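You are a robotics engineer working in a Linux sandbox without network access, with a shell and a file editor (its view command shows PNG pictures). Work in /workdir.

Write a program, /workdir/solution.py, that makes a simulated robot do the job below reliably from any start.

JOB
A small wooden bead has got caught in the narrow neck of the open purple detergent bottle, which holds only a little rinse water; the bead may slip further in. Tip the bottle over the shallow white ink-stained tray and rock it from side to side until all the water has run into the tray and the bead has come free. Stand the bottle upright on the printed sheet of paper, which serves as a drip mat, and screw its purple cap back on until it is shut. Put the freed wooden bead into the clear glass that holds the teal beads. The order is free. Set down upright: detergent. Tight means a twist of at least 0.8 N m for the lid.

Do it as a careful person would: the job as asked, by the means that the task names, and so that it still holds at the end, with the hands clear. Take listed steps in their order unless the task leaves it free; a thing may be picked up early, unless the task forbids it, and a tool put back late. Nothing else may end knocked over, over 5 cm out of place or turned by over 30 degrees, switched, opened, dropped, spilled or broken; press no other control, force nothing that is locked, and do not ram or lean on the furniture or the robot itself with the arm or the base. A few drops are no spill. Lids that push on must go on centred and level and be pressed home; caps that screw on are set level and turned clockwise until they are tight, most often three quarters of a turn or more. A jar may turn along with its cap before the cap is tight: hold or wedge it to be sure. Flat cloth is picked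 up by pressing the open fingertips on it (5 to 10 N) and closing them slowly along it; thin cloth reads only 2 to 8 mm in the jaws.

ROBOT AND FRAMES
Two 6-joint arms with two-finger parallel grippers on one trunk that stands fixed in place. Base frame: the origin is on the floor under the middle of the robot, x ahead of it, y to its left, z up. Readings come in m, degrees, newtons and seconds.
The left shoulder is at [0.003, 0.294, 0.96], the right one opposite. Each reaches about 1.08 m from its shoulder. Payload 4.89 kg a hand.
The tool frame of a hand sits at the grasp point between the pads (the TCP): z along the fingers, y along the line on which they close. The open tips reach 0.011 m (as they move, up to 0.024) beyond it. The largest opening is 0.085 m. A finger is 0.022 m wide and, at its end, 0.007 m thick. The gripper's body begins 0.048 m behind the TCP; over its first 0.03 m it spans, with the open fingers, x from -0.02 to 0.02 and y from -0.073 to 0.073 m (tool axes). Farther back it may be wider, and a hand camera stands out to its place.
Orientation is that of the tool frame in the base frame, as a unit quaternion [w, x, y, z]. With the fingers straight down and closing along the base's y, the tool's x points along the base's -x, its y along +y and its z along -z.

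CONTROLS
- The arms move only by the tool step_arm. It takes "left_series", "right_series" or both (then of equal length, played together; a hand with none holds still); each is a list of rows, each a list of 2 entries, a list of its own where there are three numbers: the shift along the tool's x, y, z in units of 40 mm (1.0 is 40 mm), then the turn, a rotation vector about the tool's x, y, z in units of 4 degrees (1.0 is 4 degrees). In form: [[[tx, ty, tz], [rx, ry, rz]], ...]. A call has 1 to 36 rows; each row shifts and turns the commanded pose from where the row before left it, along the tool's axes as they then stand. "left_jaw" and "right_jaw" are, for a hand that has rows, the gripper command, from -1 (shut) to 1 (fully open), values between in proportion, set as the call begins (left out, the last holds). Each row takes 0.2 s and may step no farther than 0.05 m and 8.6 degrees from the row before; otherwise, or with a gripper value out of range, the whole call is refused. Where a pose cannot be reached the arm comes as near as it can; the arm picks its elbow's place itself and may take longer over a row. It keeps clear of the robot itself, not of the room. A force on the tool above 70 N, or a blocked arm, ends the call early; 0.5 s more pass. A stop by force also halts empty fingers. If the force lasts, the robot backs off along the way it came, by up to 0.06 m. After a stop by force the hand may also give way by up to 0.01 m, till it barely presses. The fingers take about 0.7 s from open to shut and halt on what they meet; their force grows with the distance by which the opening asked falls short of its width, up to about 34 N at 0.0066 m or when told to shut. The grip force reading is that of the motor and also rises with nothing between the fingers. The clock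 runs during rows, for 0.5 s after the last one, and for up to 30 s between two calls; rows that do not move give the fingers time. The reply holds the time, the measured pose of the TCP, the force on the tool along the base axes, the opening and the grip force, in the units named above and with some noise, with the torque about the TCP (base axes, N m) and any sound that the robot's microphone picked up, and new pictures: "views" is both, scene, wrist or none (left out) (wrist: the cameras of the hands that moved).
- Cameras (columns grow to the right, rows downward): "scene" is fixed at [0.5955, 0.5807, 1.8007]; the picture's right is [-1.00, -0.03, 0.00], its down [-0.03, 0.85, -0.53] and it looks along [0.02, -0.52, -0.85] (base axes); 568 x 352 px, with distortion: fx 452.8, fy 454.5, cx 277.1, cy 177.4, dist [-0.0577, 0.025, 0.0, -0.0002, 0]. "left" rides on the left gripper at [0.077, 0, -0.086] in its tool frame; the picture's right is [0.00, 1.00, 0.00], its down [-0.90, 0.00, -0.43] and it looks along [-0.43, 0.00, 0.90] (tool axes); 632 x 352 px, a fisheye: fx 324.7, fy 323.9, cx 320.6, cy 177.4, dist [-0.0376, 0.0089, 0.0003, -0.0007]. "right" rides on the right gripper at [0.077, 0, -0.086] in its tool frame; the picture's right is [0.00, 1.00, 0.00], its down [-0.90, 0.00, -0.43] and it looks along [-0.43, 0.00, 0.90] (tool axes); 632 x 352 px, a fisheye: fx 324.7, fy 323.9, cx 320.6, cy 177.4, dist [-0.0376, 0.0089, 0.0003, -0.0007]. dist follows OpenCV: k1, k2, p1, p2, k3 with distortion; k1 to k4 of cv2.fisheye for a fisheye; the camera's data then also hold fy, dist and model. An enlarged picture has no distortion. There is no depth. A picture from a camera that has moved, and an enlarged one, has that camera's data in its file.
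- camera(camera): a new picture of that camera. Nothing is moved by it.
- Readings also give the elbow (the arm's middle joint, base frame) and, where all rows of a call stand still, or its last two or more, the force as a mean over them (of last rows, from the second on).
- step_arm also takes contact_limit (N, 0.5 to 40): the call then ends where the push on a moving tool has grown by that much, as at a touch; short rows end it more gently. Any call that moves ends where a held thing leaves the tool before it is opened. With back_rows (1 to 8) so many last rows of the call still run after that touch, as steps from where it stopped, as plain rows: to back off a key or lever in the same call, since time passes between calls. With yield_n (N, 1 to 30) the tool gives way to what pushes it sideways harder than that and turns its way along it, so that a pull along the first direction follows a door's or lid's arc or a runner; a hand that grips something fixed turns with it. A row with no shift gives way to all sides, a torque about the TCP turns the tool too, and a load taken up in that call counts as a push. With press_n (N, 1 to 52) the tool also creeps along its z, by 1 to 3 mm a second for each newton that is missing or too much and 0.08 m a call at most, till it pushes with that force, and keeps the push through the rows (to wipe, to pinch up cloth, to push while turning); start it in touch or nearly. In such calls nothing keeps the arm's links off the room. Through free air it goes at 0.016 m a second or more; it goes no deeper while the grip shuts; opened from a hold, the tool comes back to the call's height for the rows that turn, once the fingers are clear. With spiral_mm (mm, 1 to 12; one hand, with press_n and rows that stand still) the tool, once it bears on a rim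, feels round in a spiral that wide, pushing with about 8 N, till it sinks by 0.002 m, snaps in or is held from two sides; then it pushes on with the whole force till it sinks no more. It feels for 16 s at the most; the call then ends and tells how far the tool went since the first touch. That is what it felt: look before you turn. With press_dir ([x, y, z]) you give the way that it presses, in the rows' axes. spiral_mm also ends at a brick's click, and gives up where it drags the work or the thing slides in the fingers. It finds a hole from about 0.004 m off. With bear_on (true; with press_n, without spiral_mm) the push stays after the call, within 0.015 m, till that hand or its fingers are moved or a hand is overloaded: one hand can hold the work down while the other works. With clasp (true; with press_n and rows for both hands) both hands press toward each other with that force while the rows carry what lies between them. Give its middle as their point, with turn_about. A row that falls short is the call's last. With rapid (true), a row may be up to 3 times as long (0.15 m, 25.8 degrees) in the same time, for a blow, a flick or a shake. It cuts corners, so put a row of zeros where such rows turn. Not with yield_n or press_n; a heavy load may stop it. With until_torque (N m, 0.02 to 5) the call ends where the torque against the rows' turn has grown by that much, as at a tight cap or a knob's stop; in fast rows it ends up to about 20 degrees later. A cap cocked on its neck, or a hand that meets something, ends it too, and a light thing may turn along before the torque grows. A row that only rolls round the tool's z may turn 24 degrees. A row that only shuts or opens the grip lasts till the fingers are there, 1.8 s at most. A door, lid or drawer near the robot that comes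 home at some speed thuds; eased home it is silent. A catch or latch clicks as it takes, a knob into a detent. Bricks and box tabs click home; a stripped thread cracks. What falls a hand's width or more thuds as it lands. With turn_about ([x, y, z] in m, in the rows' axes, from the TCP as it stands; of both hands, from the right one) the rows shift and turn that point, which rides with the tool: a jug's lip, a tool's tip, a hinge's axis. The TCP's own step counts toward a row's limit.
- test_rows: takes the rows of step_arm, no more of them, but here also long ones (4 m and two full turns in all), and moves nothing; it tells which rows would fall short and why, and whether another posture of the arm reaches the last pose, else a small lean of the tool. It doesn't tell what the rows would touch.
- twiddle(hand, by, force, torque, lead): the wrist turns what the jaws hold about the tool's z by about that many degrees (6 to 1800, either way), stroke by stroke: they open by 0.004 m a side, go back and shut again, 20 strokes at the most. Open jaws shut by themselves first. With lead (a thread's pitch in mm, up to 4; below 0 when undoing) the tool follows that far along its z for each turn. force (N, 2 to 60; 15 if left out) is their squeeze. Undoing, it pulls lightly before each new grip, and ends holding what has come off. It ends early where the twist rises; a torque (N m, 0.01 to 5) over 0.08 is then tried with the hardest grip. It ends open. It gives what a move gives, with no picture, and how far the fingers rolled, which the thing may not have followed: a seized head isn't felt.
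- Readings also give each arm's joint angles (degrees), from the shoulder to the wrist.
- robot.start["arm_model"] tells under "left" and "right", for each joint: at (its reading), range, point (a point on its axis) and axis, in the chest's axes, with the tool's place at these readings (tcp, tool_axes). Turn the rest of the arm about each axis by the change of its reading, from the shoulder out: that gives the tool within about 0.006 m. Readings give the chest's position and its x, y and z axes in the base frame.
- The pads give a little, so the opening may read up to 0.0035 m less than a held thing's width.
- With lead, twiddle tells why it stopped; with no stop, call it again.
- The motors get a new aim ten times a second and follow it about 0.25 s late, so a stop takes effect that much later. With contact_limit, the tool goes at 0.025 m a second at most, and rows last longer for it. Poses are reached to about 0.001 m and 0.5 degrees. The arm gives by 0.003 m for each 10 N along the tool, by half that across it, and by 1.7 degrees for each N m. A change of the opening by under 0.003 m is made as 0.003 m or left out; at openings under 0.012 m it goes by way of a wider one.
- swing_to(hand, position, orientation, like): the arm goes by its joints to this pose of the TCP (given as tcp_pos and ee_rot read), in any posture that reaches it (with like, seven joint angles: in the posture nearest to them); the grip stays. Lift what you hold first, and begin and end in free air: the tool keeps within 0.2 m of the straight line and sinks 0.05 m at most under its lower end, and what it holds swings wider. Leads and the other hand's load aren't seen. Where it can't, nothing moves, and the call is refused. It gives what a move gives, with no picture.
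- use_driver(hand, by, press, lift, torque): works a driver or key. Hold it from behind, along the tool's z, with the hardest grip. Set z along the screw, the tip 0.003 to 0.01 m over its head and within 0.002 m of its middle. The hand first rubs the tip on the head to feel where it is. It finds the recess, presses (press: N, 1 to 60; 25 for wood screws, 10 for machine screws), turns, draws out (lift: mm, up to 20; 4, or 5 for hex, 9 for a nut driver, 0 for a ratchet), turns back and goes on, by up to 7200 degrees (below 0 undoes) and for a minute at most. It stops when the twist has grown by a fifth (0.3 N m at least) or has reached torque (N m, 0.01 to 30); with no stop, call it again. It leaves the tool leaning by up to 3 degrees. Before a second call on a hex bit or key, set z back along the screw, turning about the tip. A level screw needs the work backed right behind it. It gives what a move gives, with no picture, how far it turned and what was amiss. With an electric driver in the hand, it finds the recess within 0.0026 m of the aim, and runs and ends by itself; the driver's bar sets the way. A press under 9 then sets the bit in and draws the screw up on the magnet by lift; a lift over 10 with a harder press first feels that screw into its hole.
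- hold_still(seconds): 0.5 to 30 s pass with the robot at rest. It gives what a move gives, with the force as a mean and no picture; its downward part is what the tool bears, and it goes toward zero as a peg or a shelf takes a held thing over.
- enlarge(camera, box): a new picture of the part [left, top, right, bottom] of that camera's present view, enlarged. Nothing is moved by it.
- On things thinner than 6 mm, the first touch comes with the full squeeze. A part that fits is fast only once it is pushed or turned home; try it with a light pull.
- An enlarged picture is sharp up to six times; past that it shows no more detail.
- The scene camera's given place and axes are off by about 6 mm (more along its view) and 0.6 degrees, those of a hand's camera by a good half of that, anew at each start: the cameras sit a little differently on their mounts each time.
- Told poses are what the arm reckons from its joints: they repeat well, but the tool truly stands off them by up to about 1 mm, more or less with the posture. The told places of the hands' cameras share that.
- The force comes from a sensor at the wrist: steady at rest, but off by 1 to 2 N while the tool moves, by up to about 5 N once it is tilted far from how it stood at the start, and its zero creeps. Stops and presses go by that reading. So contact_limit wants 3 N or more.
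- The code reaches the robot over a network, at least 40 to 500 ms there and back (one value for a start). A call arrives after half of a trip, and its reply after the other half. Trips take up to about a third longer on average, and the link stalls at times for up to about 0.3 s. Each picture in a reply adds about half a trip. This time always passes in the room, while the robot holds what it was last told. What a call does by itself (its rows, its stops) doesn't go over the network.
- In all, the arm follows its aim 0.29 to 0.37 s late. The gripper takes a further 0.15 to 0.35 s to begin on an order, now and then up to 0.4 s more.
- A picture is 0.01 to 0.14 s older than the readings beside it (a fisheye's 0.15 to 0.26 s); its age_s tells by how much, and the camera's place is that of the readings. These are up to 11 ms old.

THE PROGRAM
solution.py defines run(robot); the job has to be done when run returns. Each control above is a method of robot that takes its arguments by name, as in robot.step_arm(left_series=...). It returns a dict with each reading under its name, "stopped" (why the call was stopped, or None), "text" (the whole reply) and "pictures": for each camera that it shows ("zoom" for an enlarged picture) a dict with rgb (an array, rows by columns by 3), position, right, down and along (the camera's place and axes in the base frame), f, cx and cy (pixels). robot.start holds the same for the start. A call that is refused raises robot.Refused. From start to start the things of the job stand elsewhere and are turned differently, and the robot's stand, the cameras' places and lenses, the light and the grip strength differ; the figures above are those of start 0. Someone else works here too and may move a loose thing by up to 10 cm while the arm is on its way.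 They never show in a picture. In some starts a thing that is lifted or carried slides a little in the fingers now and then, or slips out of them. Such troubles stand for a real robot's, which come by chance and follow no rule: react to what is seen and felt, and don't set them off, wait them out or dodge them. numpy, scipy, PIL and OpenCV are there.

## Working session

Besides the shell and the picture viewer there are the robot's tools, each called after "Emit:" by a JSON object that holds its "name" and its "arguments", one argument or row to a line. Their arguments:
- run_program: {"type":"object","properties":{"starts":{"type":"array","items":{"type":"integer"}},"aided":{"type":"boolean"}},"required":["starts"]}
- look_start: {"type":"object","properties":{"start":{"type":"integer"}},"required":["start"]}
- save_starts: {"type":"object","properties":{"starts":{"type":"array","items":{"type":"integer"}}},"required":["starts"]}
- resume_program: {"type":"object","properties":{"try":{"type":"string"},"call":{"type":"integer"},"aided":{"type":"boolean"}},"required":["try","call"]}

Start 0 reads:
t: 0.0
left_tcp_pos: [0.3633, 0.1358, 1.2599]
left_ee_rot: [0.0, -0.003, 1.0, -0.001]
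left_force: [0.0, 0.0, 0.0]
left_moment: [0.0, 0.0, 0.0]
left_grip_width: 0.0851
left_gripper_force: 0.0
left_joint angles: [24.3, -10.7, 0.0, 82.2, 71.5, 89.9, 24.5]
left_elbow: [-0.014, 0.4461, 1.378]
right_tcp_pos: [0.5223, -0.2022, 1.1824]
right_ee_rot: [0.0, -0.001, 1.0, 0.0]
right_force: [0.0, 0.0, 0.0]
right_moment: [0.0, 0.0, 0.0]
right_grip_width: 0.0851
right_gripper_force: 0.1
right_joint angles: [10.0, 0.4, 0.0, 83.8, 84.3, 90.0, 10.0]
right_elbow: [0.0621, -0.4129, 1.3848]
chest position: [0.0, -0.0001, 0.9601]
chest axes: [[1.0, 0.0, 0.0], [0.0, 1.0, 0.0], [0.0, 0.0, 1.0]]
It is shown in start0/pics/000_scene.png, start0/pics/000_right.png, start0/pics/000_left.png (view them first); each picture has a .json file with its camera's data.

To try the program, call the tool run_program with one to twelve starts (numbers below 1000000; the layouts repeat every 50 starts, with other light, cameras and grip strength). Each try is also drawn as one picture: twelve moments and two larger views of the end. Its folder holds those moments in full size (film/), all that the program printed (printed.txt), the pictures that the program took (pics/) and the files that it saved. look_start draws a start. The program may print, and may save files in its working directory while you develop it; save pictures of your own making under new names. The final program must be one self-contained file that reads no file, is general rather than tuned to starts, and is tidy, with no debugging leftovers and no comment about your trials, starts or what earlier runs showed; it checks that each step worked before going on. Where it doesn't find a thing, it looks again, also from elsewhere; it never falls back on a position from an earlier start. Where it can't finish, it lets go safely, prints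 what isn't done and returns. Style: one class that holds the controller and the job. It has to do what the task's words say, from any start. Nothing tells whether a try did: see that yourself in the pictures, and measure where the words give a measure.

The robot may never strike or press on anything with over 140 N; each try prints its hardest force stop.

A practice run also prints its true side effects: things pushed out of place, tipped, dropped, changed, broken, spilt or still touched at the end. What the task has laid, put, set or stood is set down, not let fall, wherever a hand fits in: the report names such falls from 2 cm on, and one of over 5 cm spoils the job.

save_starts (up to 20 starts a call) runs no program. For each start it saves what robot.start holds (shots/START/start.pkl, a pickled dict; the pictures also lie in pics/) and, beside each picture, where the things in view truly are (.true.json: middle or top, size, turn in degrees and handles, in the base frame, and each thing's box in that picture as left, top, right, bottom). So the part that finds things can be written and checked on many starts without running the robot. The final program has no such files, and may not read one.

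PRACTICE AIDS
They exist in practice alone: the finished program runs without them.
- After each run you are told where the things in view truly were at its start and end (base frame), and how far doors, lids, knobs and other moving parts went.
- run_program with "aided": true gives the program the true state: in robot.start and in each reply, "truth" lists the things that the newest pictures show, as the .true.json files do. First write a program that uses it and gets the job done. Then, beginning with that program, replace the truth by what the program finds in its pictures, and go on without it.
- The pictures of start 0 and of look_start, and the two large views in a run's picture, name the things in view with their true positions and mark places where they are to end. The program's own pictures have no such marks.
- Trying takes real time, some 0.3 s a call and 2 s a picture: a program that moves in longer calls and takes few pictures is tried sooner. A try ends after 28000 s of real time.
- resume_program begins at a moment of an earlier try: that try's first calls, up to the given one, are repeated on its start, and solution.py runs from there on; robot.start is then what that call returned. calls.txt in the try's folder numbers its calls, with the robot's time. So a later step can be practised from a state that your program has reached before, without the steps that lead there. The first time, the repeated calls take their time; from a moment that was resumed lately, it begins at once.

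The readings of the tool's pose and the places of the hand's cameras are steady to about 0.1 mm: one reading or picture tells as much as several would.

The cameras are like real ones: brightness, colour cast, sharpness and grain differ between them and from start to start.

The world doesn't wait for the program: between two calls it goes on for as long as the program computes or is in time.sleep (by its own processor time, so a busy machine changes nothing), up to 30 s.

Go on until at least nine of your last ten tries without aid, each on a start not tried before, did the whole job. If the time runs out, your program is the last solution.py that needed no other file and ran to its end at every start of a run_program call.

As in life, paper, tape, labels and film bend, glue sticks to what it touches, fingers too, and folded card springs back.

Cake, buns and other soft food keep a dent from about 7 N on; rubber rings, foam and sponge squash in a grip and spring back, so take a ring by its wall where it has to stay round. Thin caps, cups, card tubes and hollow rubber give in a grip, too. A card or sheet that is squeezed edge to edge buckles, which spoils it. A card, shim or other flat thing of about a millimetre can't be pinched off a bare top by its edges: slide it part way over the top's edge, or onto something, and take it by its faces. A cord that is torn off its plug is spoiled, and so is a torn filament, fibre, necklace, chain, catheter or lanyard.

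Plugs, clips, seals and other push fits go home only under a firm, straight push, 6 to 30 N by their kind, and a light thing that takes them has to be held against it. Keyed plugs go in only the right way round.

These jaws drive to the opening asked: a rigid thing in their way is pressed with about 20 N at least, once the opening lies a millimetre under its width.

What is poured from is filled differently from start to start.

```bash
cd /workdir; ls -laR . | head -50; cat start0/pics/*.json; nproc; free -g; python3 -c "import cv2, scipy, numpy, sys; print(cv2.__version__, scipy.__version__, numpy.__version__, sys.version)"; pip list 2>/dev/null
```

```text
.:
total 16
drwxr-xr-x  4 agent agent 4096 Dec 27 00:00 .
drwxr-xr-x 22 root  root  4096 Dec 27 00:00 ..
drwxr-xr-x  2 agent agent 4096 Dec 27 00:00 pics
drwxr-xr-x  3 agent agent 4096 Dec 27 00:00 start0

./pics:
total 8
drwxr-xr-x 2 agent agent 4096 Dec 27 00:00 .
drwxr-xr-x 4 agent agent 4096 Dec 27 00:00 ..

./start0:
total 12
drwxr-xr-x 3 agent agent 4096 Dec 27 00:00 .
drwxr-xr-x 4 agent agent 4096 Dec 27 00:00 ..
drwxr-xr-x 2 agent agent 4096 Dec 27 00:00 pics

./start0/pics:
total 1048
drwxr-xr-x 2 agent agent   4096 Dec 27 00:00 .
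drwxr-xr-x 3 agent agent   4096 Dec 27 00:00 ..
-rw-r--r-- 1 agent agent    271 Jan  1  1970 000_left.json
-rw-r--r-- 1 agent agent 366270 Jan  1  1970 000_left.png
-rw-r--r-- 1 agent agent    274 Jan  1  1970 000_right.json
-rw-r--r-- 1 agent agent 370084 Jan  1  1970 000_right.png
-rw-r--r-- 1 agent agent    272 Jan  1  1970 000_scene.json
-rw-r--r-- 1 agent agent 311277 Jan  1  1970 000_scene.png
{"position": [0.2874, 0.137, 1.3462], "right": [-0.0042, 1.0, -0.001], "down": [0.9031, 0.0043, 0.4294], "along": [0.4294, 0.0009, -0.9032], "f": 324.7, "cx": 320.6, "cy": 177.4, "fy": 323.9, "dist": [-0.0376, 0.0089, 0.0003, -0.0007], "model": "fisheye", "age_s": 0.236}{"position": [0.4458, -0.2016, 1.2686], "right": [-0.0008, 1.0, -0.0001], "down": [0.9026, 0.0008, 0.4305], "along": [0.4305, 0.0003, -0.9026], "f": 324.7, "cx": 320.6, "cy": 177.4, "fy": 323.9, "dist": [-0.0376, 0.0089, 0.0003, -0.0007], "model": "fisheye", "age_s": 0.253}{"position": [0.5955, 0.5807, 1.8007], "right": [-0.9995, -0.0306, 0.0], "down": [-0.026, 0.8507, -0.525], "along": [0.0161, -0.5248, -0.8511], "f": 452.8, "cx": 277.1, "cy": 177.4, "fy": 454.5, "dist": [-0.0577, 0.025, 0.0, -0.0002, 0], "model": "radial", "age_s": 0.071}2
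               total        used        free      shared  buff/cache   available
Mem:               3           0           3           0           0           3
Swap:              0           0           0
4.12.0 1.16.1 2.3.5 3.13.15 (main, Aug  5 2026, 12:25:43) [GCC 15.3.0]
```

View /workdir/start0/pics/000_scene.png

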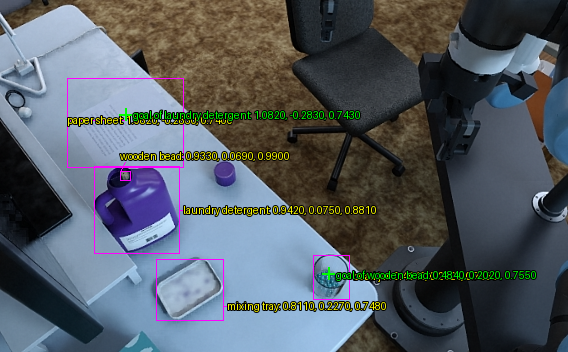

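View /workdir/start0/pics/000_right.png

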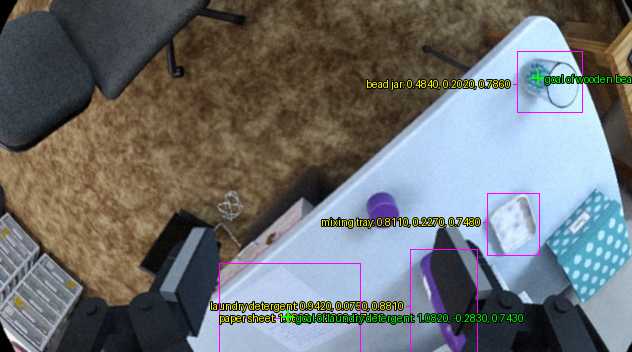

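View /workdir/start0/pics/000_left.png

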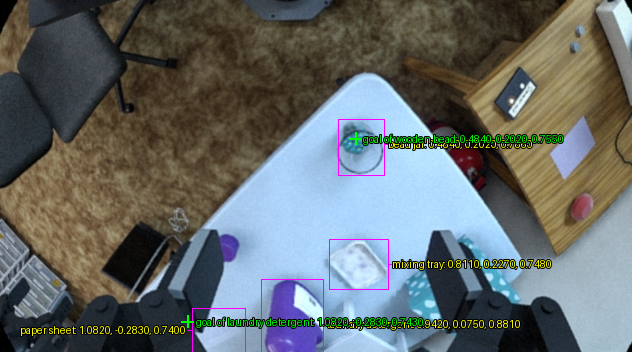

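Emit:
{"name": "save_starts", "arguments": {
  "starts": [0,1,2,3,4,5,6,7,8,9,10,11,12,13,14,15,16,17,18,19]
}}

```text
shots/0: start.pkl, pics/000_scene.true.json, pics/000_right.true.json, pics/000_left.true.json
shots/1: start.pkl, pics/000_scene.true.json, pics/000_right.true.json, pics/000_left.true.json
shots/2: start.pkl, pics/000_scene.true.json, pics/000_right.true.json, pics/000_left.true.json
shots/3: start.pkl, pics/000_scene.true.json, pics/000_right.true.json, pics/000_left.true.json
shots/4: start.pkl, pics/000_scene.true.json, pics/000_right.true.json, pics/000_left.true.json
shots/5: start.pkl, pics/000_scene.true.json, pics/000_right.true.json, pics/000_left.true.json
shots/6: start.pkl, pics/000_scene.true.json, pics/000_right.true.json, pics/000_left.true.json
shots/7: start.pkl, pics/000_scene.true.json, pics/000_right.true.json, pics/000_left.true.json
shots/8: start.pkl, pics/000_scene.true.json, pics/000_right.true.json, pics/000_left.true.json
shots/9: start.pkl, pics/000_scene.true.json, pics/000_right.true.json, pics/000_left.true.json
shots/10: start.pkl, pics/000_scene.true.json, pics/000_right.true.json, pics/000_left.true.json
shots/11: start.pkl, pics/000_scene.true.json, pics/000_right.true.json, pics/000_left.true.json
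shots/12: start.pkl, pics/000_scene.true.json, pics/000_right.true.json, pics/000_left.true.json
shots/13: start.pkl, pics/000_scene.true.json, pics/000_right.true.json, pics/000_left.true.json
shots/14: start.pkl, pics/000_scene.true.json, pics/000_right.true.json, pics/000_left.true.json
shots/15: start.pkl, pics/000_scene.true.json, pics/000_right.true.json, pics/000_left.true.json
shots/16: start.pkl, pics/000_scene.true.json, pics/000_right.true.json, pics/000_left.true.json
shots/17: start.pkl, pics/000_scene.true.json, pics/000_right.true.json, pics/000_left.true.json
shots/18: start.pkl, pics/000_scene.true.json, pics/000_right.true.json, pics/000_left.true.json
shots/19: start.pkl, pics/000_scene.true.json, pics/000_right.true.json, pics/000_left.true.json
```

```bash
cd /workdir; ls -R shots/0; for f in shots/0/pics/*.true.json; do echo $f; cat $f; echo; done; python3 -c "
import pickle
d=pickle.load(open('shots/0/start.pkl','rb'))
for k,v in d.items():
    if k=='pictures':
        for c,p in v.items(): print(c,{a:(b.shape if a=='rgb' else b) for a,b in p.items()})
    else: print(k,':',v)
"
```

```text
shots/0:
pics
start.pkl

shots/0/pics:
000_left.json
000_left.png
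000_left.true.json
000_right.json
000_right.png
000_right.true.json
000_scene.json
000_scene.png
000_scene.true.json
shots/0/pics/000_left.true.json
{"time_s": 0.0, "things": [{"name": "laundry detergent", "centre": [0.942, 0.075, 0.881], "size": [0.165, 0.092, 0.283], "yaw": 33.0, "tilt": 0, "foot_top_z": [0.74, 1.023], "handles": [[0.998, 0.112, 0.903]], "box": [261, 279, 323, 369]}, {"name": "mixing tray", "centre": [0.811, 0.227, 0.748], "size": [0.14, 0.1, 0.016], "yaw": -144.0, "tilt": 0, "foot_top_z": [0.74, 0.756], "box": [329, 239, 388, 289]}, {"name": "paper sheet", "centre": [1.082, -0.283, 0.74], "corners": [[1.116, -0.11, 0.74], [0.906, -0.293, 0.74], [1.047, -0.456, 0.74], [1.258, -0.273, 0.74]], "top_z": 0.741, "own_corners": [[0.906, -0.293, 0.74], [1.047, -0.456, 0.74], [1.258, -0.273, 0.74], [1.116, -0.11, 0.74]], "lies_open": 1.0, "box": [192, 308, 245, 354]}, {"name": "wooden bead", "centre": [0.933, 0.069, 0.99], "size": [0.018, 0.017, 0.016], "yaw": -57.0, "tilt": 0, "foot_top_z": [0.982, 0.998]}, {"name": "bead jar", "centre": [0.484, 0.202, 0.786], "size": [0.08, 0.078, 0.092], "yaw": 44.0, "tilt": 0, "foot_top_z": [0.74, 0.832], "box": [338, 119, 384, 175]}]}
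shots/0/pics/000_right.true.json
{"time_s": 0.0, "things": [{"name": "laundry detergent", "centre": [0.942, 0.075, 0.881], "size": [0.165, 0.092, 0.283], "yaw": 33.0, "tilt": 0, "foot_top_z": [0.74, 1.023], "handles": [[0.998, 0.112, 0.903]], "box": [410, 249, 477, 363]}, {"name": "mixing tray", "centre": [0.811, 0.227, 0.748], "size": [0.14, 0.1, 0.016], "yaw": -144.0, "tilt": 0, "foot_top_z": [0.74, 0.756], "box": [487, 193, 539, 255]}, {"name": "paper sheet", "centre": [1.082, -0.283, 0.74], "corners": [[1.116, -0.11, 0.74], [0.906, -0.293, 0.74], [1.047, -0.456, 0.74], [1.258, -0.273, 0.74]], "top_z": 0.741, "own_corners": [[0.906, -0.293, 0.74], [1.047, -0.456, 0.74], [1.258, -0.273, 0.74], [1.116, -0.11, 0.74]], "lies_open": 1.0, "box": [219, 263, 360, 353]}, {"name": "wooden bead", "centre": [0.933, 0.069, 0.99], "size": [0.018, 0.017, 0.016], "yaw": -57.0, "tilt": 0, "foot_top_z": [0.982, 0.998]}, {"name": "bead jar", "centre": [0.484, 0.202, 0.786], "size": [0.08, 0.078, 0.092], "yaw": 44.0, "tilt": 0, "foot_top_z": [0.74, 0.832], "box": [517, 51, 582, 112]}]}
shots/0/pics/000_scene.true.json
{"time_s": 0.0, "things": [{"name": "laundry detergent", "centre": [0.942, 0.075, 0.881], "size": [0.165, 0.092, 0.283], "yaw": 33.0, "tilt": 0, "foot_top_z": [0.74, 1.023], "handles": [[0.998, 0.112, 0.903]], "box": [94, 166, 179, 253]}, {"name": "mixing tray", "centre": [0.811, 0.227, 0.748], "size": [0.14, 0.1, 0.016], "yaw": -144.0, "tilt": 0, "foot_top_z": [0.74, 0.756], "box": [156, 259, 223, 320]}, {"name": "paper sheet", "centre": [1.082, -0.283, 0.74], "corners": [[1.116, -0.11, 0.74], [0.906, -0.293, 0.74], [1.047, -0.456, 0.74], [1.258, -0.273, 0.74]], "top_z": 0.741, "own_corners": [[0.906, -0.293, 0.74], [1.047, -0.456, 0.74], [1.258, -0.273, 0.74], [1.116, -0.11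, 0.74]], "lies_open": 1.0, "box": [67, 78, 183, 167]}, {"name": "wooden bead", "centre": [0.933, 0.069, 0.99], "size": [0.018, 0.017, 0.016], "yaw": -57.0, "tilt": 0, "foot_top_z": [0.982, 0.998], "box": [120, 171, 130, 180]}, {"name": "bead jar", "centre": [0.484, 0.202, 0.786], "size": [0.08, 0.078, 0.092], "yaw": 44.0, "tilt": 0, "foot_top_z": [0.74, 0.832], "box": [313, 255, 349, 299]}]}
stopped : None
text : t: 0.0
left_tcp_pos: [0.3633, 0.1358, 1.2599]
left_ee_rot: [0.0, -0.003, 1.0, -0.001]
left_force: [0.0, 0.0, 0.0]
left_moment: [0.0, 0.0, 0.0]
left_grip_width: 0.0851
left_gripper_force: 0.0
left_joint angles: [24.3, -10.7, 0.0, 82.2, 71.5, 89.9, 24.5]
left_elbow: [-0.014, 0.4461, 1.378]
right_tcp_pos: [0.5223, -0.2022, 1.1824]
right_ee_rot: [0.0, -0.001, 1.0, 0.0]
right_force: [0.0, 0.0, 0.0]
right_moment: [0.0, 0.0, 0.0]
right_grip_width: 0.0851
right_gripper_force: 0.1
right_joint angles: [10.0, 0.4, 0.0, 83.8, 84.3, 90.0, 10.0]
right_elbow: [0.0621, -0.4129, 1.3848]
chest position: [0.0, -0.0001, 0.9601]
chest axes: [[1.0, 0.0, 0.0], [0.0, 1.0, 0.0], [0.0, 0.0, 1.0]]
t : 0.0
left_tcp_pos : [0.3633, 0.1358, 1.2599]
left_ee_rot : [0.0, -0.003, 1.0, -0.001]
left_force : [0.0, 0.0, 0.0]
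left_moment : [0.0, 0.0, 0.0]
left_grip_width : 0.0851
left_gripper_force : 0.0
left_joint angles : [24.3, -10.7, 0.0, 82.2, 71.5, 89.9, 24.5]
left_elbow : [-0.014, 0.4461, 1.378]
right_tcp_pos : [0.5223, -0.2022, 1.1824]
right_ee_rot : [0.0, -0.001, 1.0, 0.0]
right_force : [0.0, 0.0, 0.0]
right_moment : [0.0, 0.0, 0.0]
right_grip_width : 0.0851
right_gripper_force : 0.1
right_joint angles : [10.0, 0.4, 0.0, 83.8, 84.3, 90.0, 10.0]
right_elbow : [0.0621, -0.4129, 1.3848]
chest position : [0.0, -0.0001, 0.9601]
chest axes : [[1.0, 0.0, 0.0], [0.0, 1.0, 0.0], [0.0, 0.0, 1.0]]
scene {'position': array([0.5955, 0.5807, 1.8007]), 'right': array([-0.9995, -0.0306,  0.    ]), 'down': array([-0.026 ,  0.8507, -0.525 ]), 'along': array([ 0.0161, -0.5248, -0.8511]), 'f': 452.8, 'cx': 277.1, 'cy': 177.4, 'fy': 454.5, 'dist': array([-0.0577,  0.025 ,  0.    , -0.0002,  0.    ]), 'model': 'radial', 'age_s': 0.071, 'rgb': (352, 568, 3)}
right {'position': array([ 0.4458, -0.2016,  1.2686]), 'right': array([-8.e-04,  1.e+00, -1.e-04]), 'down': array([9.026e-01, 8.000e-04, 4.305e-01]), 'along': array([ 4.305e-01,  3.000e-04, -9.026e-01]), 'f': 324.7, 'cx': 320.6, 'cy': 177.4, 'fy': 323.9, 'dist': array([-0.0376,  0.0089,  0.0003, -0.0007]), 'model': 'fisheye', 'age_s': 0.253, 'rgb': (352, 632, 3)}
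left {'position': array([0.2874, 0.137 , 1.3462]), 'right': array([-0.0042,  1.    , -0.001 ]), 'down': array([0.9031, 0.0043, 0.4294]), 'along': array([ 4.294e-01,  9.000e-04, -9.032e-01]), 'f': 324.7, 'cx': 320.6, 'cy': 177.4, 'fy': 323.9, 'dist': array([-0.0376,  0.0089,  0.0003, -0.0007]), 'model': 'fisheye', 'age_s': 0.236, 'rgb': (352, 632, 3)}
arm_model : {'left': {'at': [24.29, -10.65, 0.0, 82.17, 71.51, 89.92, 24.54], 'range': [[-170.0, 170.0], [-95.0, 112.0], [0.0, 0.0], [2.0, 164.0], [-66.0, 273.0], [-170.0, 170.0], [-175.0, 175.0]], 'point': [[0.06, 0.42, 0.0], [0.0032, 0.2942, 0.0], [0.0032, 0.2942, 0.0], [-0.0145, 0.4459, 0.4177], [0.3244, 0.293, 0.542], [0.2722, 0.1773, 0.542], [0.3632, 0.136, 0.442]], 'axis': [[0.0, 0.0, -1.0], [0.4113, 0.9115, 0.0], [0.0, 0.0, 0.0], [0.4113, 0.9115, 0.0], [-0.4113, -0.9115, 0.0], [0.9115, -0.4113, 0.0], [0.0006, 0.0013, 1.0]], 'slides': [False, False, False, False, False, False, False], 'tcp': [0.3632, 0.1358, 0.2999], 'tool_axes': [[-1.0, -0.0044, 0.0006], [-0.0044, 1.0, -0.0013], [-0.0006, -0.0013, -1.0]]}, 'right': {'at': [10.03, 0.43, 0.0, 83.8, 84.27, 90.02, 9.96], 'range': [[-170.0, 170.0], [-95.0, 112.0], [0.0, 0.0], [2.0, 164.0], [-66.0, 273.0], [-170.0, 170.0], [-175.0, 175.0]], 'point': [[0.06, -0.42, 0.0], [0.036, -0.2841, 0.0], [0.036, -0.2841, 0.0], [0.0619, -0.4126, 0.425], [0.446, -0.3447, 0.4644], [0.4239, -0.2196, 0.4644], [0.5224, -0.2022, 0.3645]], 'axis': [[0.0, 0.0, 1.0], [-0.1741, 0.9847, 0.0], [0.0, 0.0, 0.0], [-0.1741, 0.9847, 0.0], [0.1741, -0.9847, 0.0], [-0.9847, -0.1741, -0.0007], [0.0008, -0.0003, -1.0]], 'slides': [False, False, False, False, False, False, False], 'tcp': [0.5225, -0.2022, 0.2224], 'tool_axes': [[-1.0, -0.0012, -0.0008], [-0.0012, 1.0, -0.0003], [0.0008, -0.0003, -1.0]]}}
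```

Emit:
{"name": "save_starts", "arguments": {
  "starts": [20,21,22,23,24,25,26,27,28,29,30,31,32,33,34,35,36,37,38,39]
}}

```text
shots/20: start.pkl, pics/000_scene.true.json, pics/000_right.true.json, pics/000_left.true.json
shots/21: start.pkl, pics/000_scene.true.json, pics/000_right.true.json, pics/000_left.true.json
shots/22: start.pkl, pics/000_scene.true.json, pics/000_right.true.json, pics/000_left.true.json
shots/23: start.pkl, pics/000_scene.true.json, pics/000_right.true.json, pics/000_left.true.json
shots/24: start.pkl, pics/000_scene.true.json, pics/000_right.true.json, pics/000_left.true.json
shots/25: start.pkl, pics/000_scene.true.json, pics/000_right.true.json, pics/000_left.true.json
shots/26: start.pkl, pics/000_scene.true.json, pics/000_right.true.json, pics/000_left.true.json
shots/27: start.pkl, pics/000_scene.true.json, pics/000_right.true.json, pics/000_left.true.json
shots/28: start.pkl, pics/000_scene.true.json, pics/000_right.true.json, pics/000_left.true.json
shots/29: start.pkl, pics/000_scene.true.json, pics/000_right.true.json, pics/000_left.true.json
shots/30: start.pkl, pics/000_scene.true.json, pics/000_right.true.json, pics/000_left.true.json
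shots/31: start.pkl, pics/000_scene.true.json, pics/000_right.true.json, pics/000_left.true.json
shots/32: start.pkl, pics/000_scene.true.json, pics/000_right.true.json, pics/000_left.true.json
shots/33: start.pkl, pics/000_scene.true.json, pics/000_right.true.json, pics/000_left.true.json
shots/34: start.pkl, pics/000_scene.true.json, pics/000_right.true.json, pics/000_left.true.json
shots/35: start.pkl, pics/000_scene.true.json, pics/000_right.true.json, pics/000_left.true.json
shots/36: start.pkl, pics/000_scene.true.json, pics/000_right.true.json, pics/000_left.true.json
shots/37: start.pkl, pics/000_scene.true.json, pics/000_right.true.json, pics/000_left.true.json
shots/38: start.pkl, pics/000_scene.true.json, pics/000_right.true.json, pics/000_left.true.json
shots/39: start.pkl, pics/000_scene.true.json, pics/000_right.true.json, pics/000_left.true.json
```

```bash
cd /workdir; mkdir -p dev view; cat > dev/common.py <<'E'
import pickle, json, numpy as np, cv2
def load(s): return pickle.load(open(f'/workdir/shots/{s}/start.pkl','rb'))
def truth(s):
    T={}
    for c in ['left','right','scene']:
        for t in json.load(open(f'/workdir/shots/{s}/pics/000_{c}.true.json'))['things']:
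            T.setdefault(t['name'],t)
    return T
def sheet(ims, cols, path):
    h=max(i.shape[0] for i in ims); w=max(i.shape[1] for i in ims)
    rows=(len(ims)+cols-1)//cols
    S=np.zeros((rows*h,cols*w,3),np.uint8)
    for k,i in enumerate(ims):
        S[k//cols*h:k//cols*h+i.shape[0],k%cols*w:k%cols*w+i.shape[1]]=i
    cv2.imwrite(path,S[...,::-1])
E
cd dev; python3 -c "
from common import *
for s in range(40):
    T=truth(s); d=load(s)
    o=f'{s:2d} '
    for n in ['laundry detergent','mixing tray','paper sheet','wooden bead','bead jar']:
        t=T.get(n)
        o+= f\"{n.split()[-1][:4]} {t['centre'] if t else None} {int(t.get('yaw',0)) if t else ''} | \"
    print(o, set(T)-{'laundry detergent','mixing tray','paper sheet','wooden bead','bead jar'})
for s in range(40):
    T=truth(s); d=load(s)
    print(s,[T[n]['size'] for n in T if 'size' in T[n]], d['left_tcp_pos'],d['right_tcp_pos'],d['pictures']['scene']['position'],d['chest position'])
for k in range(0,40,12):
    ims=[]
    for s in range(k,min(k+12,40)):
        im=load(s)['pictures']['scene']['rgb'].copy(); cv2.putText(im,str(s),(5,25),0,0.9,(255,255,0),2); ims.append(im)
    sheet(ims,3,f'../view/sc{k}.png')
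"
```

```text
 0 dete [0.942, 0.075, 0.881] 33 | tray [0.811, 0.227, 0.748] -144 | shee [1.082, -0.283, 0.74] 0 | bead [0.933, 0.069, 0.99] -57 | jar [0.484, 0.202, 0.786] 44 |  set()
 1 dete [0.832, 0.126, 0.881] 161 | tray [0.592, 0.238, 0.748] 89 | shee [1.047, -0.177, 0.74] 0 | bead [0.841, 0.123, 0.99] 71 | jar [0.635, 0.431, 0.786] 171 |  set()
 2 dete [0.844, 0.009, 0.881] -42 | tray [0.744, 0.147, 0.748] 31 | shee [1.011, -0.212, 0.74] 0 | bead [0.836, 0.016, 0.99] -132 | jar [0.546, 0.438, 0.786] -160 |  set()
 3 dete [0.9, 0.013, 0.881] -26 | tray [0.735, 0.176, 0.748] -39 | shee [1.011, -0.212, 0.74] 0 | bead [0.891, 0.018, 0.99] -116 | jar [0.566, 0.125, 0.786] 161 |  set()
 4 dete [0.902, 0.035, 0.881] 152 | tray [0.648, 0.086, 0.748] 61 | shee [1.047, -0.247, 0.74] 0 | bead [0.91, 0.03, 0.99] 62 | jar [0.689, 0.337, 0.786] -57 |  set()
 5 dete [0.849, 0.108, 0.881] -162 | tray [0.58, 0.132, 0.748] 100 | shee [1.011, -0.212, 0.74] 0 | bead [0.859, 0.111, 0.99] 108 | jar [0.585, 0.4, 0.786] -40 |  set()
 6 dete [0.805, 0.001, 0.881] 143 | tray [0.692, 0.151, 0.748] 129 | shee [1.011, -0.212, 0.74] 0 | bead [0.813, -0.005, 0.99] 53 | jar [0.617, 0.402, 0.786] 8 |  set()
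 7 dete [0.882, -0.009, 0.881] 45 | tray [0.754, 0.378, 0.748] -8 | shee [1.047, -0.177, 0.74] 0 | bead [0.875, -0.016, 0.99] -46 | jar [0.549, 0.309, 0.786] -26 |  set()
 8 dete [0.912, -0.07, 0.881] -121 | tray [0.839, 0.285, 0.748] 66 | shee [1.082, -0.212, 0.74] 0 | bead [0.917, -0.062, 0.99] 149 | jar [0.559, 0.243, 0.786] -116 |  set()
 9 dete [0.853, 0.083, 0.881] 172 | tray [0.669, 0.355, 0.748] -160 | shee [1.011, -0.212, 0.74] 0 | bead [0.863, 0.082, 0.99] 82 | jar [0.442, 0.376, 0.786] 28 |  set()
10 dete [0.882, -0.096, 0.881] -108 | tray [0.728, 0.126, 0.748] 132 | shee [1.082, -0.212, 0.74] 0 | bead [0.885, -0.087, 0.99] 162 | jar [0.561, 0.242, 0.786] -96 |  set()
11 dete [0.906, 0.036, 0.881] 121 | tray [0.523, 0.19, 0.748] 116 | shee [1.011, -0.212, 0.74] 0 | bead [0.911, 0.027, 0.99] 31 | jar [0.491, 0.386, 0.786] 20 |  set()
12 dete [0.859, 0.04, 0.881] 74 | tray [0.643, 0.416, 0.748] 137 | shee [1.011, -0.212, 0.74] 0 | bead [0.856, 0.031, 0.99] -16 | jar [0.485, 0.376, 0.786] -127 |  set()
13 dete [0.984, 0.079, 0.881] 33 | tray [0.824, 0.166, 0.748] -143 | shee [1.082, -0.212, 0.74] 0 | bead [0.976, 0.074, 0.99] -57 | jar [0.741, 0.349, 0.786] -53 |  set()
14 dete [0.834, 0.071, 0.881] 153 | tray [0.447, 0.257, 0.748] 24 | shee [1.011, -0.212, 0.74] 0 | bead [0.843, 0.066, 0.99] 63 | jar [0.591, 0.335, 0.786] 126 |  set()
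15 dete [0.829, -0.116, 0.881] 49 | tray [0.673, 0.222, 0.748] 174 | shee [1.011, -0.212, 0.74] 0 | bead [0.822, -0.124, 0.99] -41 | jar [0.441, 0.189, 0.786] 49 |  set()
16 dete [0.804, -0.118, 0.881] 110 | tray [0.728, 0.14, 0.748] 127 | shee [1.011, -0.212, 0.74] 0 | bead [0.807, -0.127, 0.99] 20 | jar [0.646, 0.333, 0.786] 20 |  set()
17 dete [0.854, -0.116, 0.881] -134 | tray [0.665, 0.366, 0.748] -100 | shee [1.011, -0.212, 0.74] 0 | bead [0.861, -0.109, 0.99] 136 | jar [0.463, 0.411, 0.786] 127 |  set()
18 dete [0.931, 0.069, 0.881] -126 | tray [0.581, 0.11, 0.748] -165 | shee [1.011, -0.212, 0.74] 0 | bead [0.936, 0.077, 0.99] 144 | jar [0.473, 0.262, 0.786] 155 |  {'lid'}
19 dete [0.969, 0.04, 0.881] 27 | tray [0.677, 0.222, 0.748] -63 | shee [1.011, -0.212, 0.74] 0 | bead [0.961, 0.036, 0.99] -63 | jar [0.487, 0.292, 0.786] -25 |  set()
20 dete [0.913, 0.105, 0.881] 87 | tray [0.566, 0.117, 0.748] -128 | shee [1.011, -0.212, 0.74] 0 | bead [0.912, 0.095, 0.99] -3 | jar [0.611, 0.355, 0.786] 77 |  set()
21 dete [0.827, -0.08, 0.881] -97 | tray [0.836, 0.187, 0.748] -71 | shee [1.011, -0.212, 0.74] 0 | bead [0.829, -0.07, 0.99] 173 | jar [0.583, 0.378, 0.786] -27 |  set()
22 dete [0.835, 0.17, 0.881] -146 | tray [0.559, 0.165, 0.748] -18 | shee [1.047, -0.177, 0.74] 0 | bead [0.843, 0.176, 0.99] 124 | jar [0.566, 0.482, 0.786] 8 |  set()
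23 dete [0.981, 0.027, 0.881] 49 | tray [0.718, 0.281, 0.748] 111 | shee [1.047, -0.247, 0.74] 0 | bead [0.975, 0.019, 0.99] -42 | jar [0.544, 0.359, 0.786] -163 |  set()
24 dete [0.969, 0.059, 0.881] -58 | tray [0.749, 0.194, 0.748] 79 | shee [1.011, -0.212, 0.74] 0 | bead [0.964, 0.067, 0.99] -148 | jar [0.491, 0.443, 0.786] 165 |  set()
25 dete [0.916, 0.016, 0.881] 26 | tray [0.499, 0.317, 0.748] -139 | shee [1.011, -0.212, 0.74] 0 | bead [0.907, 0.012, 0.99] -65 | jar [0.576, 0.484, 0.786] 168 |  set()
26 dete [0.837, 0.084, 0.881] -14 | tray [0.675, 0.223, 0.748] 39 | shee [1.011, -0.212, 0.74] 0 | bead [0.827, 0.087, 0.99] -104 | jar [0.544, 0.274, 0.786] 37 |  set()
27 dete [0.923, 0.062, 0.881] -72 | tray [0.625, 0.39, 0.748] -108 | shee [1.011, -0.212, 0.74] 0 | bead [0.92, 0.072, 0.99] -163 | jar [0.524, 0.248, 0.786] -102 |  set()
28 dete [0.91, 0.054, 0.881] -139 | tray [0.506, 0.242, 0.748] -152 | shee [1.011, -0.212, 0.74] 0 | bead [0.918, 0.061, 0.99] 131 | jar [0.725, 0.317, 0.786] 133 |  set()
29 dete [0.951, 0.168, 0.881] -55 | tray [0.675, 0.445, 0.748] 154 | shee [1.047, -0.177, 0.74] 0 | bead [0.945, 0.176, 0.99] -145 | jar [0.5, 0.276, 0.786] -119 |  set()
30 dete [0.833, 0.047, 0.881] 149 | tray [0.68, 0.214, 0.748] 149 | shee [1.011, -0.212, 0.74] 0 | bead [0.841, 0.041, 0.99] 58 | jar [0.528, 0.147, 0.786] -41 |  set()
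31 dete [0.827, 0.153, 0.881] -92 | tray [0.544, 0.138, 0.748] -85 | shee [1.011, -0.212, 0.74] 0 | bead [0.828, 0.163, 0.99] 178 | jar [0.461, 0.26, 0.786] -131 |  set()
32 dete [0.834, -0.149, 0.881] -90 | tray [0.701, 0.115, 0.748] -34 | shee [1.047, -0.247, 0.74] 0 | bead [0.834, -0.139, 0.99] -180 | jar [0.629, 0.418, 0.786] -101 |  set()
33 dete [0.943, -0.026, 0.881] 17 | tray [0.738, 0.287, 0.748] -163 | shee [1.047, -0.247, 0.74] 0 | bead [0.933, -0.029, 0.99] -73 | jar [0.432, 0.326, 0.786] 29 |  set()
34 dete [0.829, -0.049, 0.881] -163 | tray [0.633, 0.09, 0.748] -114 | shee [1.011, -0.212, 0.74] 0 | bead [0.838, -0.046, 0.99] 107 | jar [0.691, 0.261, 0.786] 21 |  set()
35 dete [0.89, -0.104, 0.881] -58 | tray [0.728, 0.278, 0.748] 135 | shee [1.047, -0.247, 0.74] 0 | bead [0.885, -0.095, 0.99] -148 | jar [0.528, 0.26, 0.786] -93 |  set()
36 dete [0.937, 0.032, 0.881] -119 | tray [0.724, 0.334, 0.748] 101 | shee [1.011, -0.212, 0.74] 0 | bead [0.942, 0.041, 0.99] 151 | jar [0.357, 0.32, 0.786] -151 |  set()
37 dete [0.82, -0.053, 0.881] 23 | tray [0.689, 0.367, 0.748] -163 | shee [1.011, -0.212, 0.74] 0 | bead [0.81, -0.057, 0.99] -67 | jar [0.525, 0.26, 0.786] 104 |  set()
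38 dete [0.904, -0.008, 0.881] 158 | tray [0.638, 0.081, 0.748] 50 | shee [1.011, -0.212, 0.74] 0 | bead [0.913, -0.012, 0.99] 68 | jar [0.528, 0.257, 0.786] -16 |  set()
39 dete [0.933, 0.059, 0.881] 26 | tray [0.759, 0.247, 0.748] 158 | shee [1.011, -0.212, 0.74] 0 | bead [0.924, 0.055, 0.99] -64 | jar [0.517, 0.268, 0.786] 137 |  set()
0 [[0.165, 0.092, 0.283], [0.14, 0.1, 0.016], [0.018, 0.017, 0.016], [0.08, 0.078, 0.092]] [0.3633, 0.1358, 1.2599] [0.5223, -0.2022, 1.1824] [0.5955 0.5807 1.8007] [0.0, -0.0001, 0.9601]
1 [[0.165, 0.092, 0.283], [0.14, 0.1, 0.016], [0.018, 0.017, 0.016], [0.08, 0.078, 0.092]] [0.476, 0.296, 1.2199] [0.4629, -0.1043, 1.1971] [ 1.1691 -0.3818  1.6989] [-0.0, -0.0001, 0.96]
2 [[0.165, 0.092, 0.283], [0.14, 0.1, 0.016], [0.018, 0.017, 0.016], [0.08, 0.078, 0.092]] [0.5427, 0.2674, 1.1735] [0.5134, -0.2243, 1.1782] [1.2274 0.0688 1.7912] [-0.0, -0.0, 0.9599]
3 [[0.165, 0.092, 0.283], [0.14, 0.1, 0.016], [0.018, 0.017, 0.016], [0.08, 0.078, 0.092]] [0.4473, 0.1577, 1.242] [0.5195, -0.2105, 1.1648] [ 1.4927 -0.5933  1.7819] [0.0002, 0.0, 0.9601]
4 [[0.165, 0.092, 0.283], [0.14, 0.1, 0.016], [0.018, 0.017, 0.016], [0.08, 0.078, 0.092]] [0.4958, 0.2625, 1.2065] [0.4454, -0.16, 1.2216] [ 0.9749 -0.7123  1.5725] [0.0001, 0.0002, 0.96]
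5 [[0.165, 0.092, 0.283], [0.14, 0.1, 0.016], [0.018, 0.017, 0.016], [0.08, 0.078, 0.092]] [0.4782, 0.2921, 1.2635] [0.3694, -0.1188, 1.2526] [ 0.8422 -0.7134  2.0723] [-0.0, 0.0, 0.96]
6 [[0.165, 0.092, 0.283], [0.14, 0.1, 0.016], [0.018, 0.017, 0.016], [0.08, 0.078, 0.092]] [0.4144, 0.2309, 1.2582] [0.513, -0.2255, 1.1619] [ 1.3252 -0.3665  2.054 ] [-0.0, -0.0, 0.9601]
7 [[0.165, 0.092, 0.283], [0.14, 0.1, 0.016], [0.018, 0.017, 0.016], [0.08, 0.078, 0.092]] [0.5186, 0.2129, 1.1869] [0.4503, -0.1484, 1.2078] [ 0.7973 -0.5771  1.691 ] [0.0001, 0.0002, 0.9599]
8 [[0.165, 0.092, 0.283], [0.14, 0.1, 0.016], [0.018, 0.017, 0.016], [0.08, 0.078, 0.092]] [0.509, 0.2364, 1.206] [0.4281, -0.2045, 1.2435] [ 1.1622 -0.8272  1.8939] [0.0, 0.0001, 0.96]
9 [[0.165, 0.092, 0.283], [0.14, 0.1, 0.016], [0.018, 0.017, 0.016], [0.08, 0.078, 0.092]] [0.414, 0.2306, 1.2611] [0.5248, -0.197, 1.2032] [ 1.0409 -0.5049  1.6925] [0.0, -0.0002, 0.9601]
10 [[0.165, 0.092, 0.283], [0.14, 0.1, 0.016], [0.018, 0.017, 0.016], [0.08, 0.078, 0.092]] [0.3679, 0.1232, 1.2488] [0.524, -0.1981, 1.19] [ 0.8802 -0.6696  1.7133] [-0.0, -0.0, 0.9601]
11 [[0.165, 0.092, 0.283], [0.14, 0.1, 0.016], [0.018, 0.017, 0.016], [0.08, 0.078, 0.092]] [0.5472, 0.3404, 1.1657] [0.4369, -0.1827, 1.2454] [1.2099 0.1481 1.7915] [0.0001, -0.0001, 0.96]
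12 [[0.165, 0.092, 0.283], [0.14, 0.1, 0.016], [0.018, 0.017, 0.016], [0.08, 0.078, 0.092]] [0.4843, 0.2824, 1.2159] [0.456, -0.1294, 1.2153] [ 1.2888 -0.3637  1.6043] [-0.0, 0.0, 0.96]
13 [[0.165, 0.092, 0.283], [0.14, 0.1, 0.016], [0.018, 0.017, 0.016], [0.08, 0.078, 0.092]] [0.4234, 0.2142, 1.262] [0.4495, -0.1521, 1.2353] [ 0.8022 -0.612   1.7012] [-0.0001, -0.0, 0.9601]
14 [[0.165, 0.092, 0.283], [0.14, 0.1, 0.016], [0.018, 0.017, 0.016], [0.08, 0.078, 0.092]] [0.4882, 0.2756, 1.1764] [0.4445, -0.1654, 1.2249] [ 1.1939 -0.0549  1.7885] [0.0, 0.0001, 0.9601]
15 [[0.165, 0.092, 0.283], [0.14, 0.1, 0.016], [0.018, 0.017, 0.016], [0.08, 0.078, 0.092]] [0.5081, 0.2357, 1.1907] [0.5284, -0.307, 1.205] [ 1.0342 -0.7347  1.4741] [-0.0, -0.0, 0.9599]
16 [[0.165, 0.092, 0.283], [0.14, 0.1, 0.016], [0.018, 0.017, 0.016], [0.08, 0.078, 0.092]] [0.5267, 0.1923, 1.159] [0.4927, -0.2677, 1.1972] [ 1.0403 -0.6436  1.5767] [-0.0001, 0.0, 0.96]
17 [[0.165, 0.092, 0.283], [0.14, 0.1, 0.016], [0.018, 0.017, 0.016], [0.08, 0.078, 0.092]] [0.5261, 0.1928, 1.194] [0.3689, -0.1214, 1.2582] [ 1.0945 -0.6227  2.0629] [0.0001, -0.0, 0.96]
18 [[0.165, 0.092, 0.283], [0.14, 0.1, 0.016], [0.018, 0.017, 0.016], [0.08, 0.078, 0.092], [0.058, 0.058, 0.04]] [0.4813, 0.2874, 1.2155] [0.5388, -0.1539, 1.1631] [ 1.3836 -0.2719  1.5563] [0.0, -0.0001, 0.9601]
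19 [[0.165, 0.092, 0.283], [0.14, 0.1, 0.016], [0.018, 0.017, 0.016], [0.08, 0.078, 0.092]] [0.4998, 0.2538, 1.2246] [0.3702, -0.1165, 1.2537] [ 1.4824 -0.4444  1.8965] [-0.0001, -0.0, 0.96]
20 [[0.165, 0.092, 0.283], [0.14, 0.1, 0.016], [0.018, 0.017, 0.016], [0.08, 0.078, 0.092]] [0.4723, 0.3, 1.1858] [0.4523, -0.1422, 1.2331] [ 1.1255 -0.6187  1.5025] [0.0001, 0.0, 0.96]
21 [[0.165, 0.092, 0.283], [0.14, 0.1, 0.016], [0.018, 0.017, 0.016], [0.08, 0.078, 0.092]] [0.4941, 0.2644, 1.1767] [0.5103, -0.2314, 1.2214] [ 1.3272 -0.6611  1.8803] [0.0001, -0.0, 0.9598]
22 [[0.165, 0.092, 0.283], [0.14, 0.1, 0.016], [0.018, 0.017, 0.016], [0.08, 0.078, 0.092]] [0.4711, 0.3034, 1.2111] [0.3851, -0.047, 1.2504] [ 0.855  -0.4818  1.794 ] [-0.0, 0.0001, 0.96]
23 [[0.165, 0.092, 0.283], [0.14, 0.1, 0.016], [0.018, 0.017, 0.016], [0.08, 0.078, 0.092]] [0.5554, 0.2297, 1.1825] [0.4568, -0.1282, 1.1773] [ 1.2226 -0.7649  1.9179] [-0.0, 0.0002, 0.9601]
24 [[0.165, 0.092, 0.283], [0.14, 0.1, 0.016], [0.018, 0.017, 0.016], [0.08, 0.078, 0.092]] [0.4253, 0.2107, 1.2592] [0.4638, -0.0997, 1.1758] [ 0.7208 -0.5945  1.7229] [0.0, -0.0001, 0.9599]
25 [[0.165, 0.092, 0.283], [0.14, 0.1, 0.016], [0.018, 0.017, 0.016], [0.08, 0.078, 0.092]] [0.5595, 0.3389, 1.1993] [0.3738, -0.1038, 1.2435] [ 0.6815 -0.7756  1.5156] [-0.0002, -0.0001, 0.9599]
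26 [[0.165, 0.092, 0.283], [0.14, 0.1, 0.016], [0.018, 0.017, 0.016], [0.08, 0.078, 0.092]] [0.5322, 0.2746, 1.1767] [0.375, -0.0994, 1.2474] [ 1.3359 -0.081   1.6511] [-0.0, 0.0001, 0.96]
27 [[0.165, 0.092, 0.283], [0.14, 0.1, 0.016], [0.018, 0.017, 0.016], [0.08, 0.078, 0.092]] [0.5601, 0.2564, 1.1865] [0.4595, -0.1175, 1.2134] [ 1.1618 -0.3209  1.7307] [0.0003, -0.0001, 0.9599]
28 [[0.165, 0.092, 0.283], [0.14, 0.1, 0.016], [0.018, 0.017, 0.016], [0.08, 0.078, 0.092]] [0.5639, 0.2519, 1.1742] [0.4598, -0.1179, 1.2174] [1.2418 0.1188 1.7583] [0.0001, 0.0, 0.96]
29 [[0.165, 0.092, 0.283], [0.14, 0.1, 0.016], [0.018, 0.017, 0.016], [0.08, 0.078, 0.092]] [0.5397, 0.3721, 1.2235] [0.4623, -0.1064, 1.1596] [ 1.2075 -0.275   1.7283] [0.0, 0.0001, 0.9599]
30 [[0.165, 0.092, 0.283], [0.14, 0.1, 0.016], [0.018, 0.017, 0.016], [0.08, 0.078, 0.092]] [0.4433, 0.1691, 1.2245] [0.5146, -0.2229, 1.1897] [ 1.0472 -0.569   1.6435] [-0.0, 0.0001, 0.9601]
31 [[0.165, 0.092, 0.283], [0.14, 0.1, 0.016], [0.018, 0.017, 0.016], [0.08, 0.078, 0.092]] [0.4182, 0.225, 1.2531] [0.3776, -0.0895, 1.2266] [ 1.3005 -0.1267  1.6954] [0.0, 0.0002, 0.96]
32 [[0.165, 0.092, 0.283], [0.14, 0.1, 0.016], [0.018, 0.017, 0.016], [0.08, 0.078, 0.092]] [0.513, 0.2255, 1.2222] [0.4413, -0.1763, 1.2567] [ 1.1938 -0.1996  1.8102] [-0.0001, -0.0, 0.96]
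33 [[0.165, 0.092, 0.283], [0.14, 0.1, 0.016], [0.018, 0.017, 0.016], [0.08, 0.078, 0.092]] [0.5988, 0.2741, 1.1597] [0.5063, -0.2404, 1.1756] [ 1.5362 -0.3341  1.9651] [0.0001, 0.0001, 0.9597]
34 [[0.165, 0.092, 0.283], [0.14, 0.1, 0.016], [0.018, 0.017, 0.016], [0.08, 0.078, 0.092]] [0.5159, 0.2198, 1.1838] [0.4975, -0.2581, 1.2261] [ 0.7941 -0.6346  1.6851] [-0.0, 0.0, 0.9599]
35 [[0.165, 0.092, 0.283], [0.14, 0.1, 0.016], [0.018, 0.017, 0.016], [0.08, 0.078, 0.092]] [0.6123, 0.3087, 1.1557] [0.5142, -0.2234, 1.1782] [1.2607 0.029  1.7818] [0.0001, -0.0001, 0.96]
36 [[0.165, 0.092, 0.283], [0.14, 0.1, 0.016], [0.018, 0.017, 0.016], [0.08, 0.078, 0.092]] [0.5236, 0.3448, 1.1943] [0.4514, -0.1435, 1.2207] [ 1.3554 -0.1289  1.6685] [-0.0001, -0.0, 0.9599]
37 [[0.165, 0.092, 0.283], [0.14, 0.1, 0.016], [0.018, 0.017, 0.016], [0.08, 0.078, 0.092]] [0.4407, 0.1756, 1.2316] [0.5031, -0.2479, 1.1928] [ 1.2429 -0.0259  1.7587] [-0.0, 0.0001, 0.96]
38 [[0.165, 0.092, 0.283], [0.14, 0.1, 0.016], [0.018, 0.017, 0.016], [0.08, 0.078, 0.092]] [0.5207, 0.2081, 1.1761] [0.5143, -0.2228, 1.1725] [1.2292 0.0852 1.7531] [0.0001, 0.0001, 0.96]
39 [[0.165, 0.092, 0.283], [0.14, 0.1, 0.016], [0.018, 0.017, 0.016], [0.08, 0.078, 0.092]] [0.5038, 0.2455, 1.1585] [0.4436, -0.1659, 1.2412] [ 1.0461 -0.5576  1.6393] [-0.0001, -0.0, 0.9601]
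```

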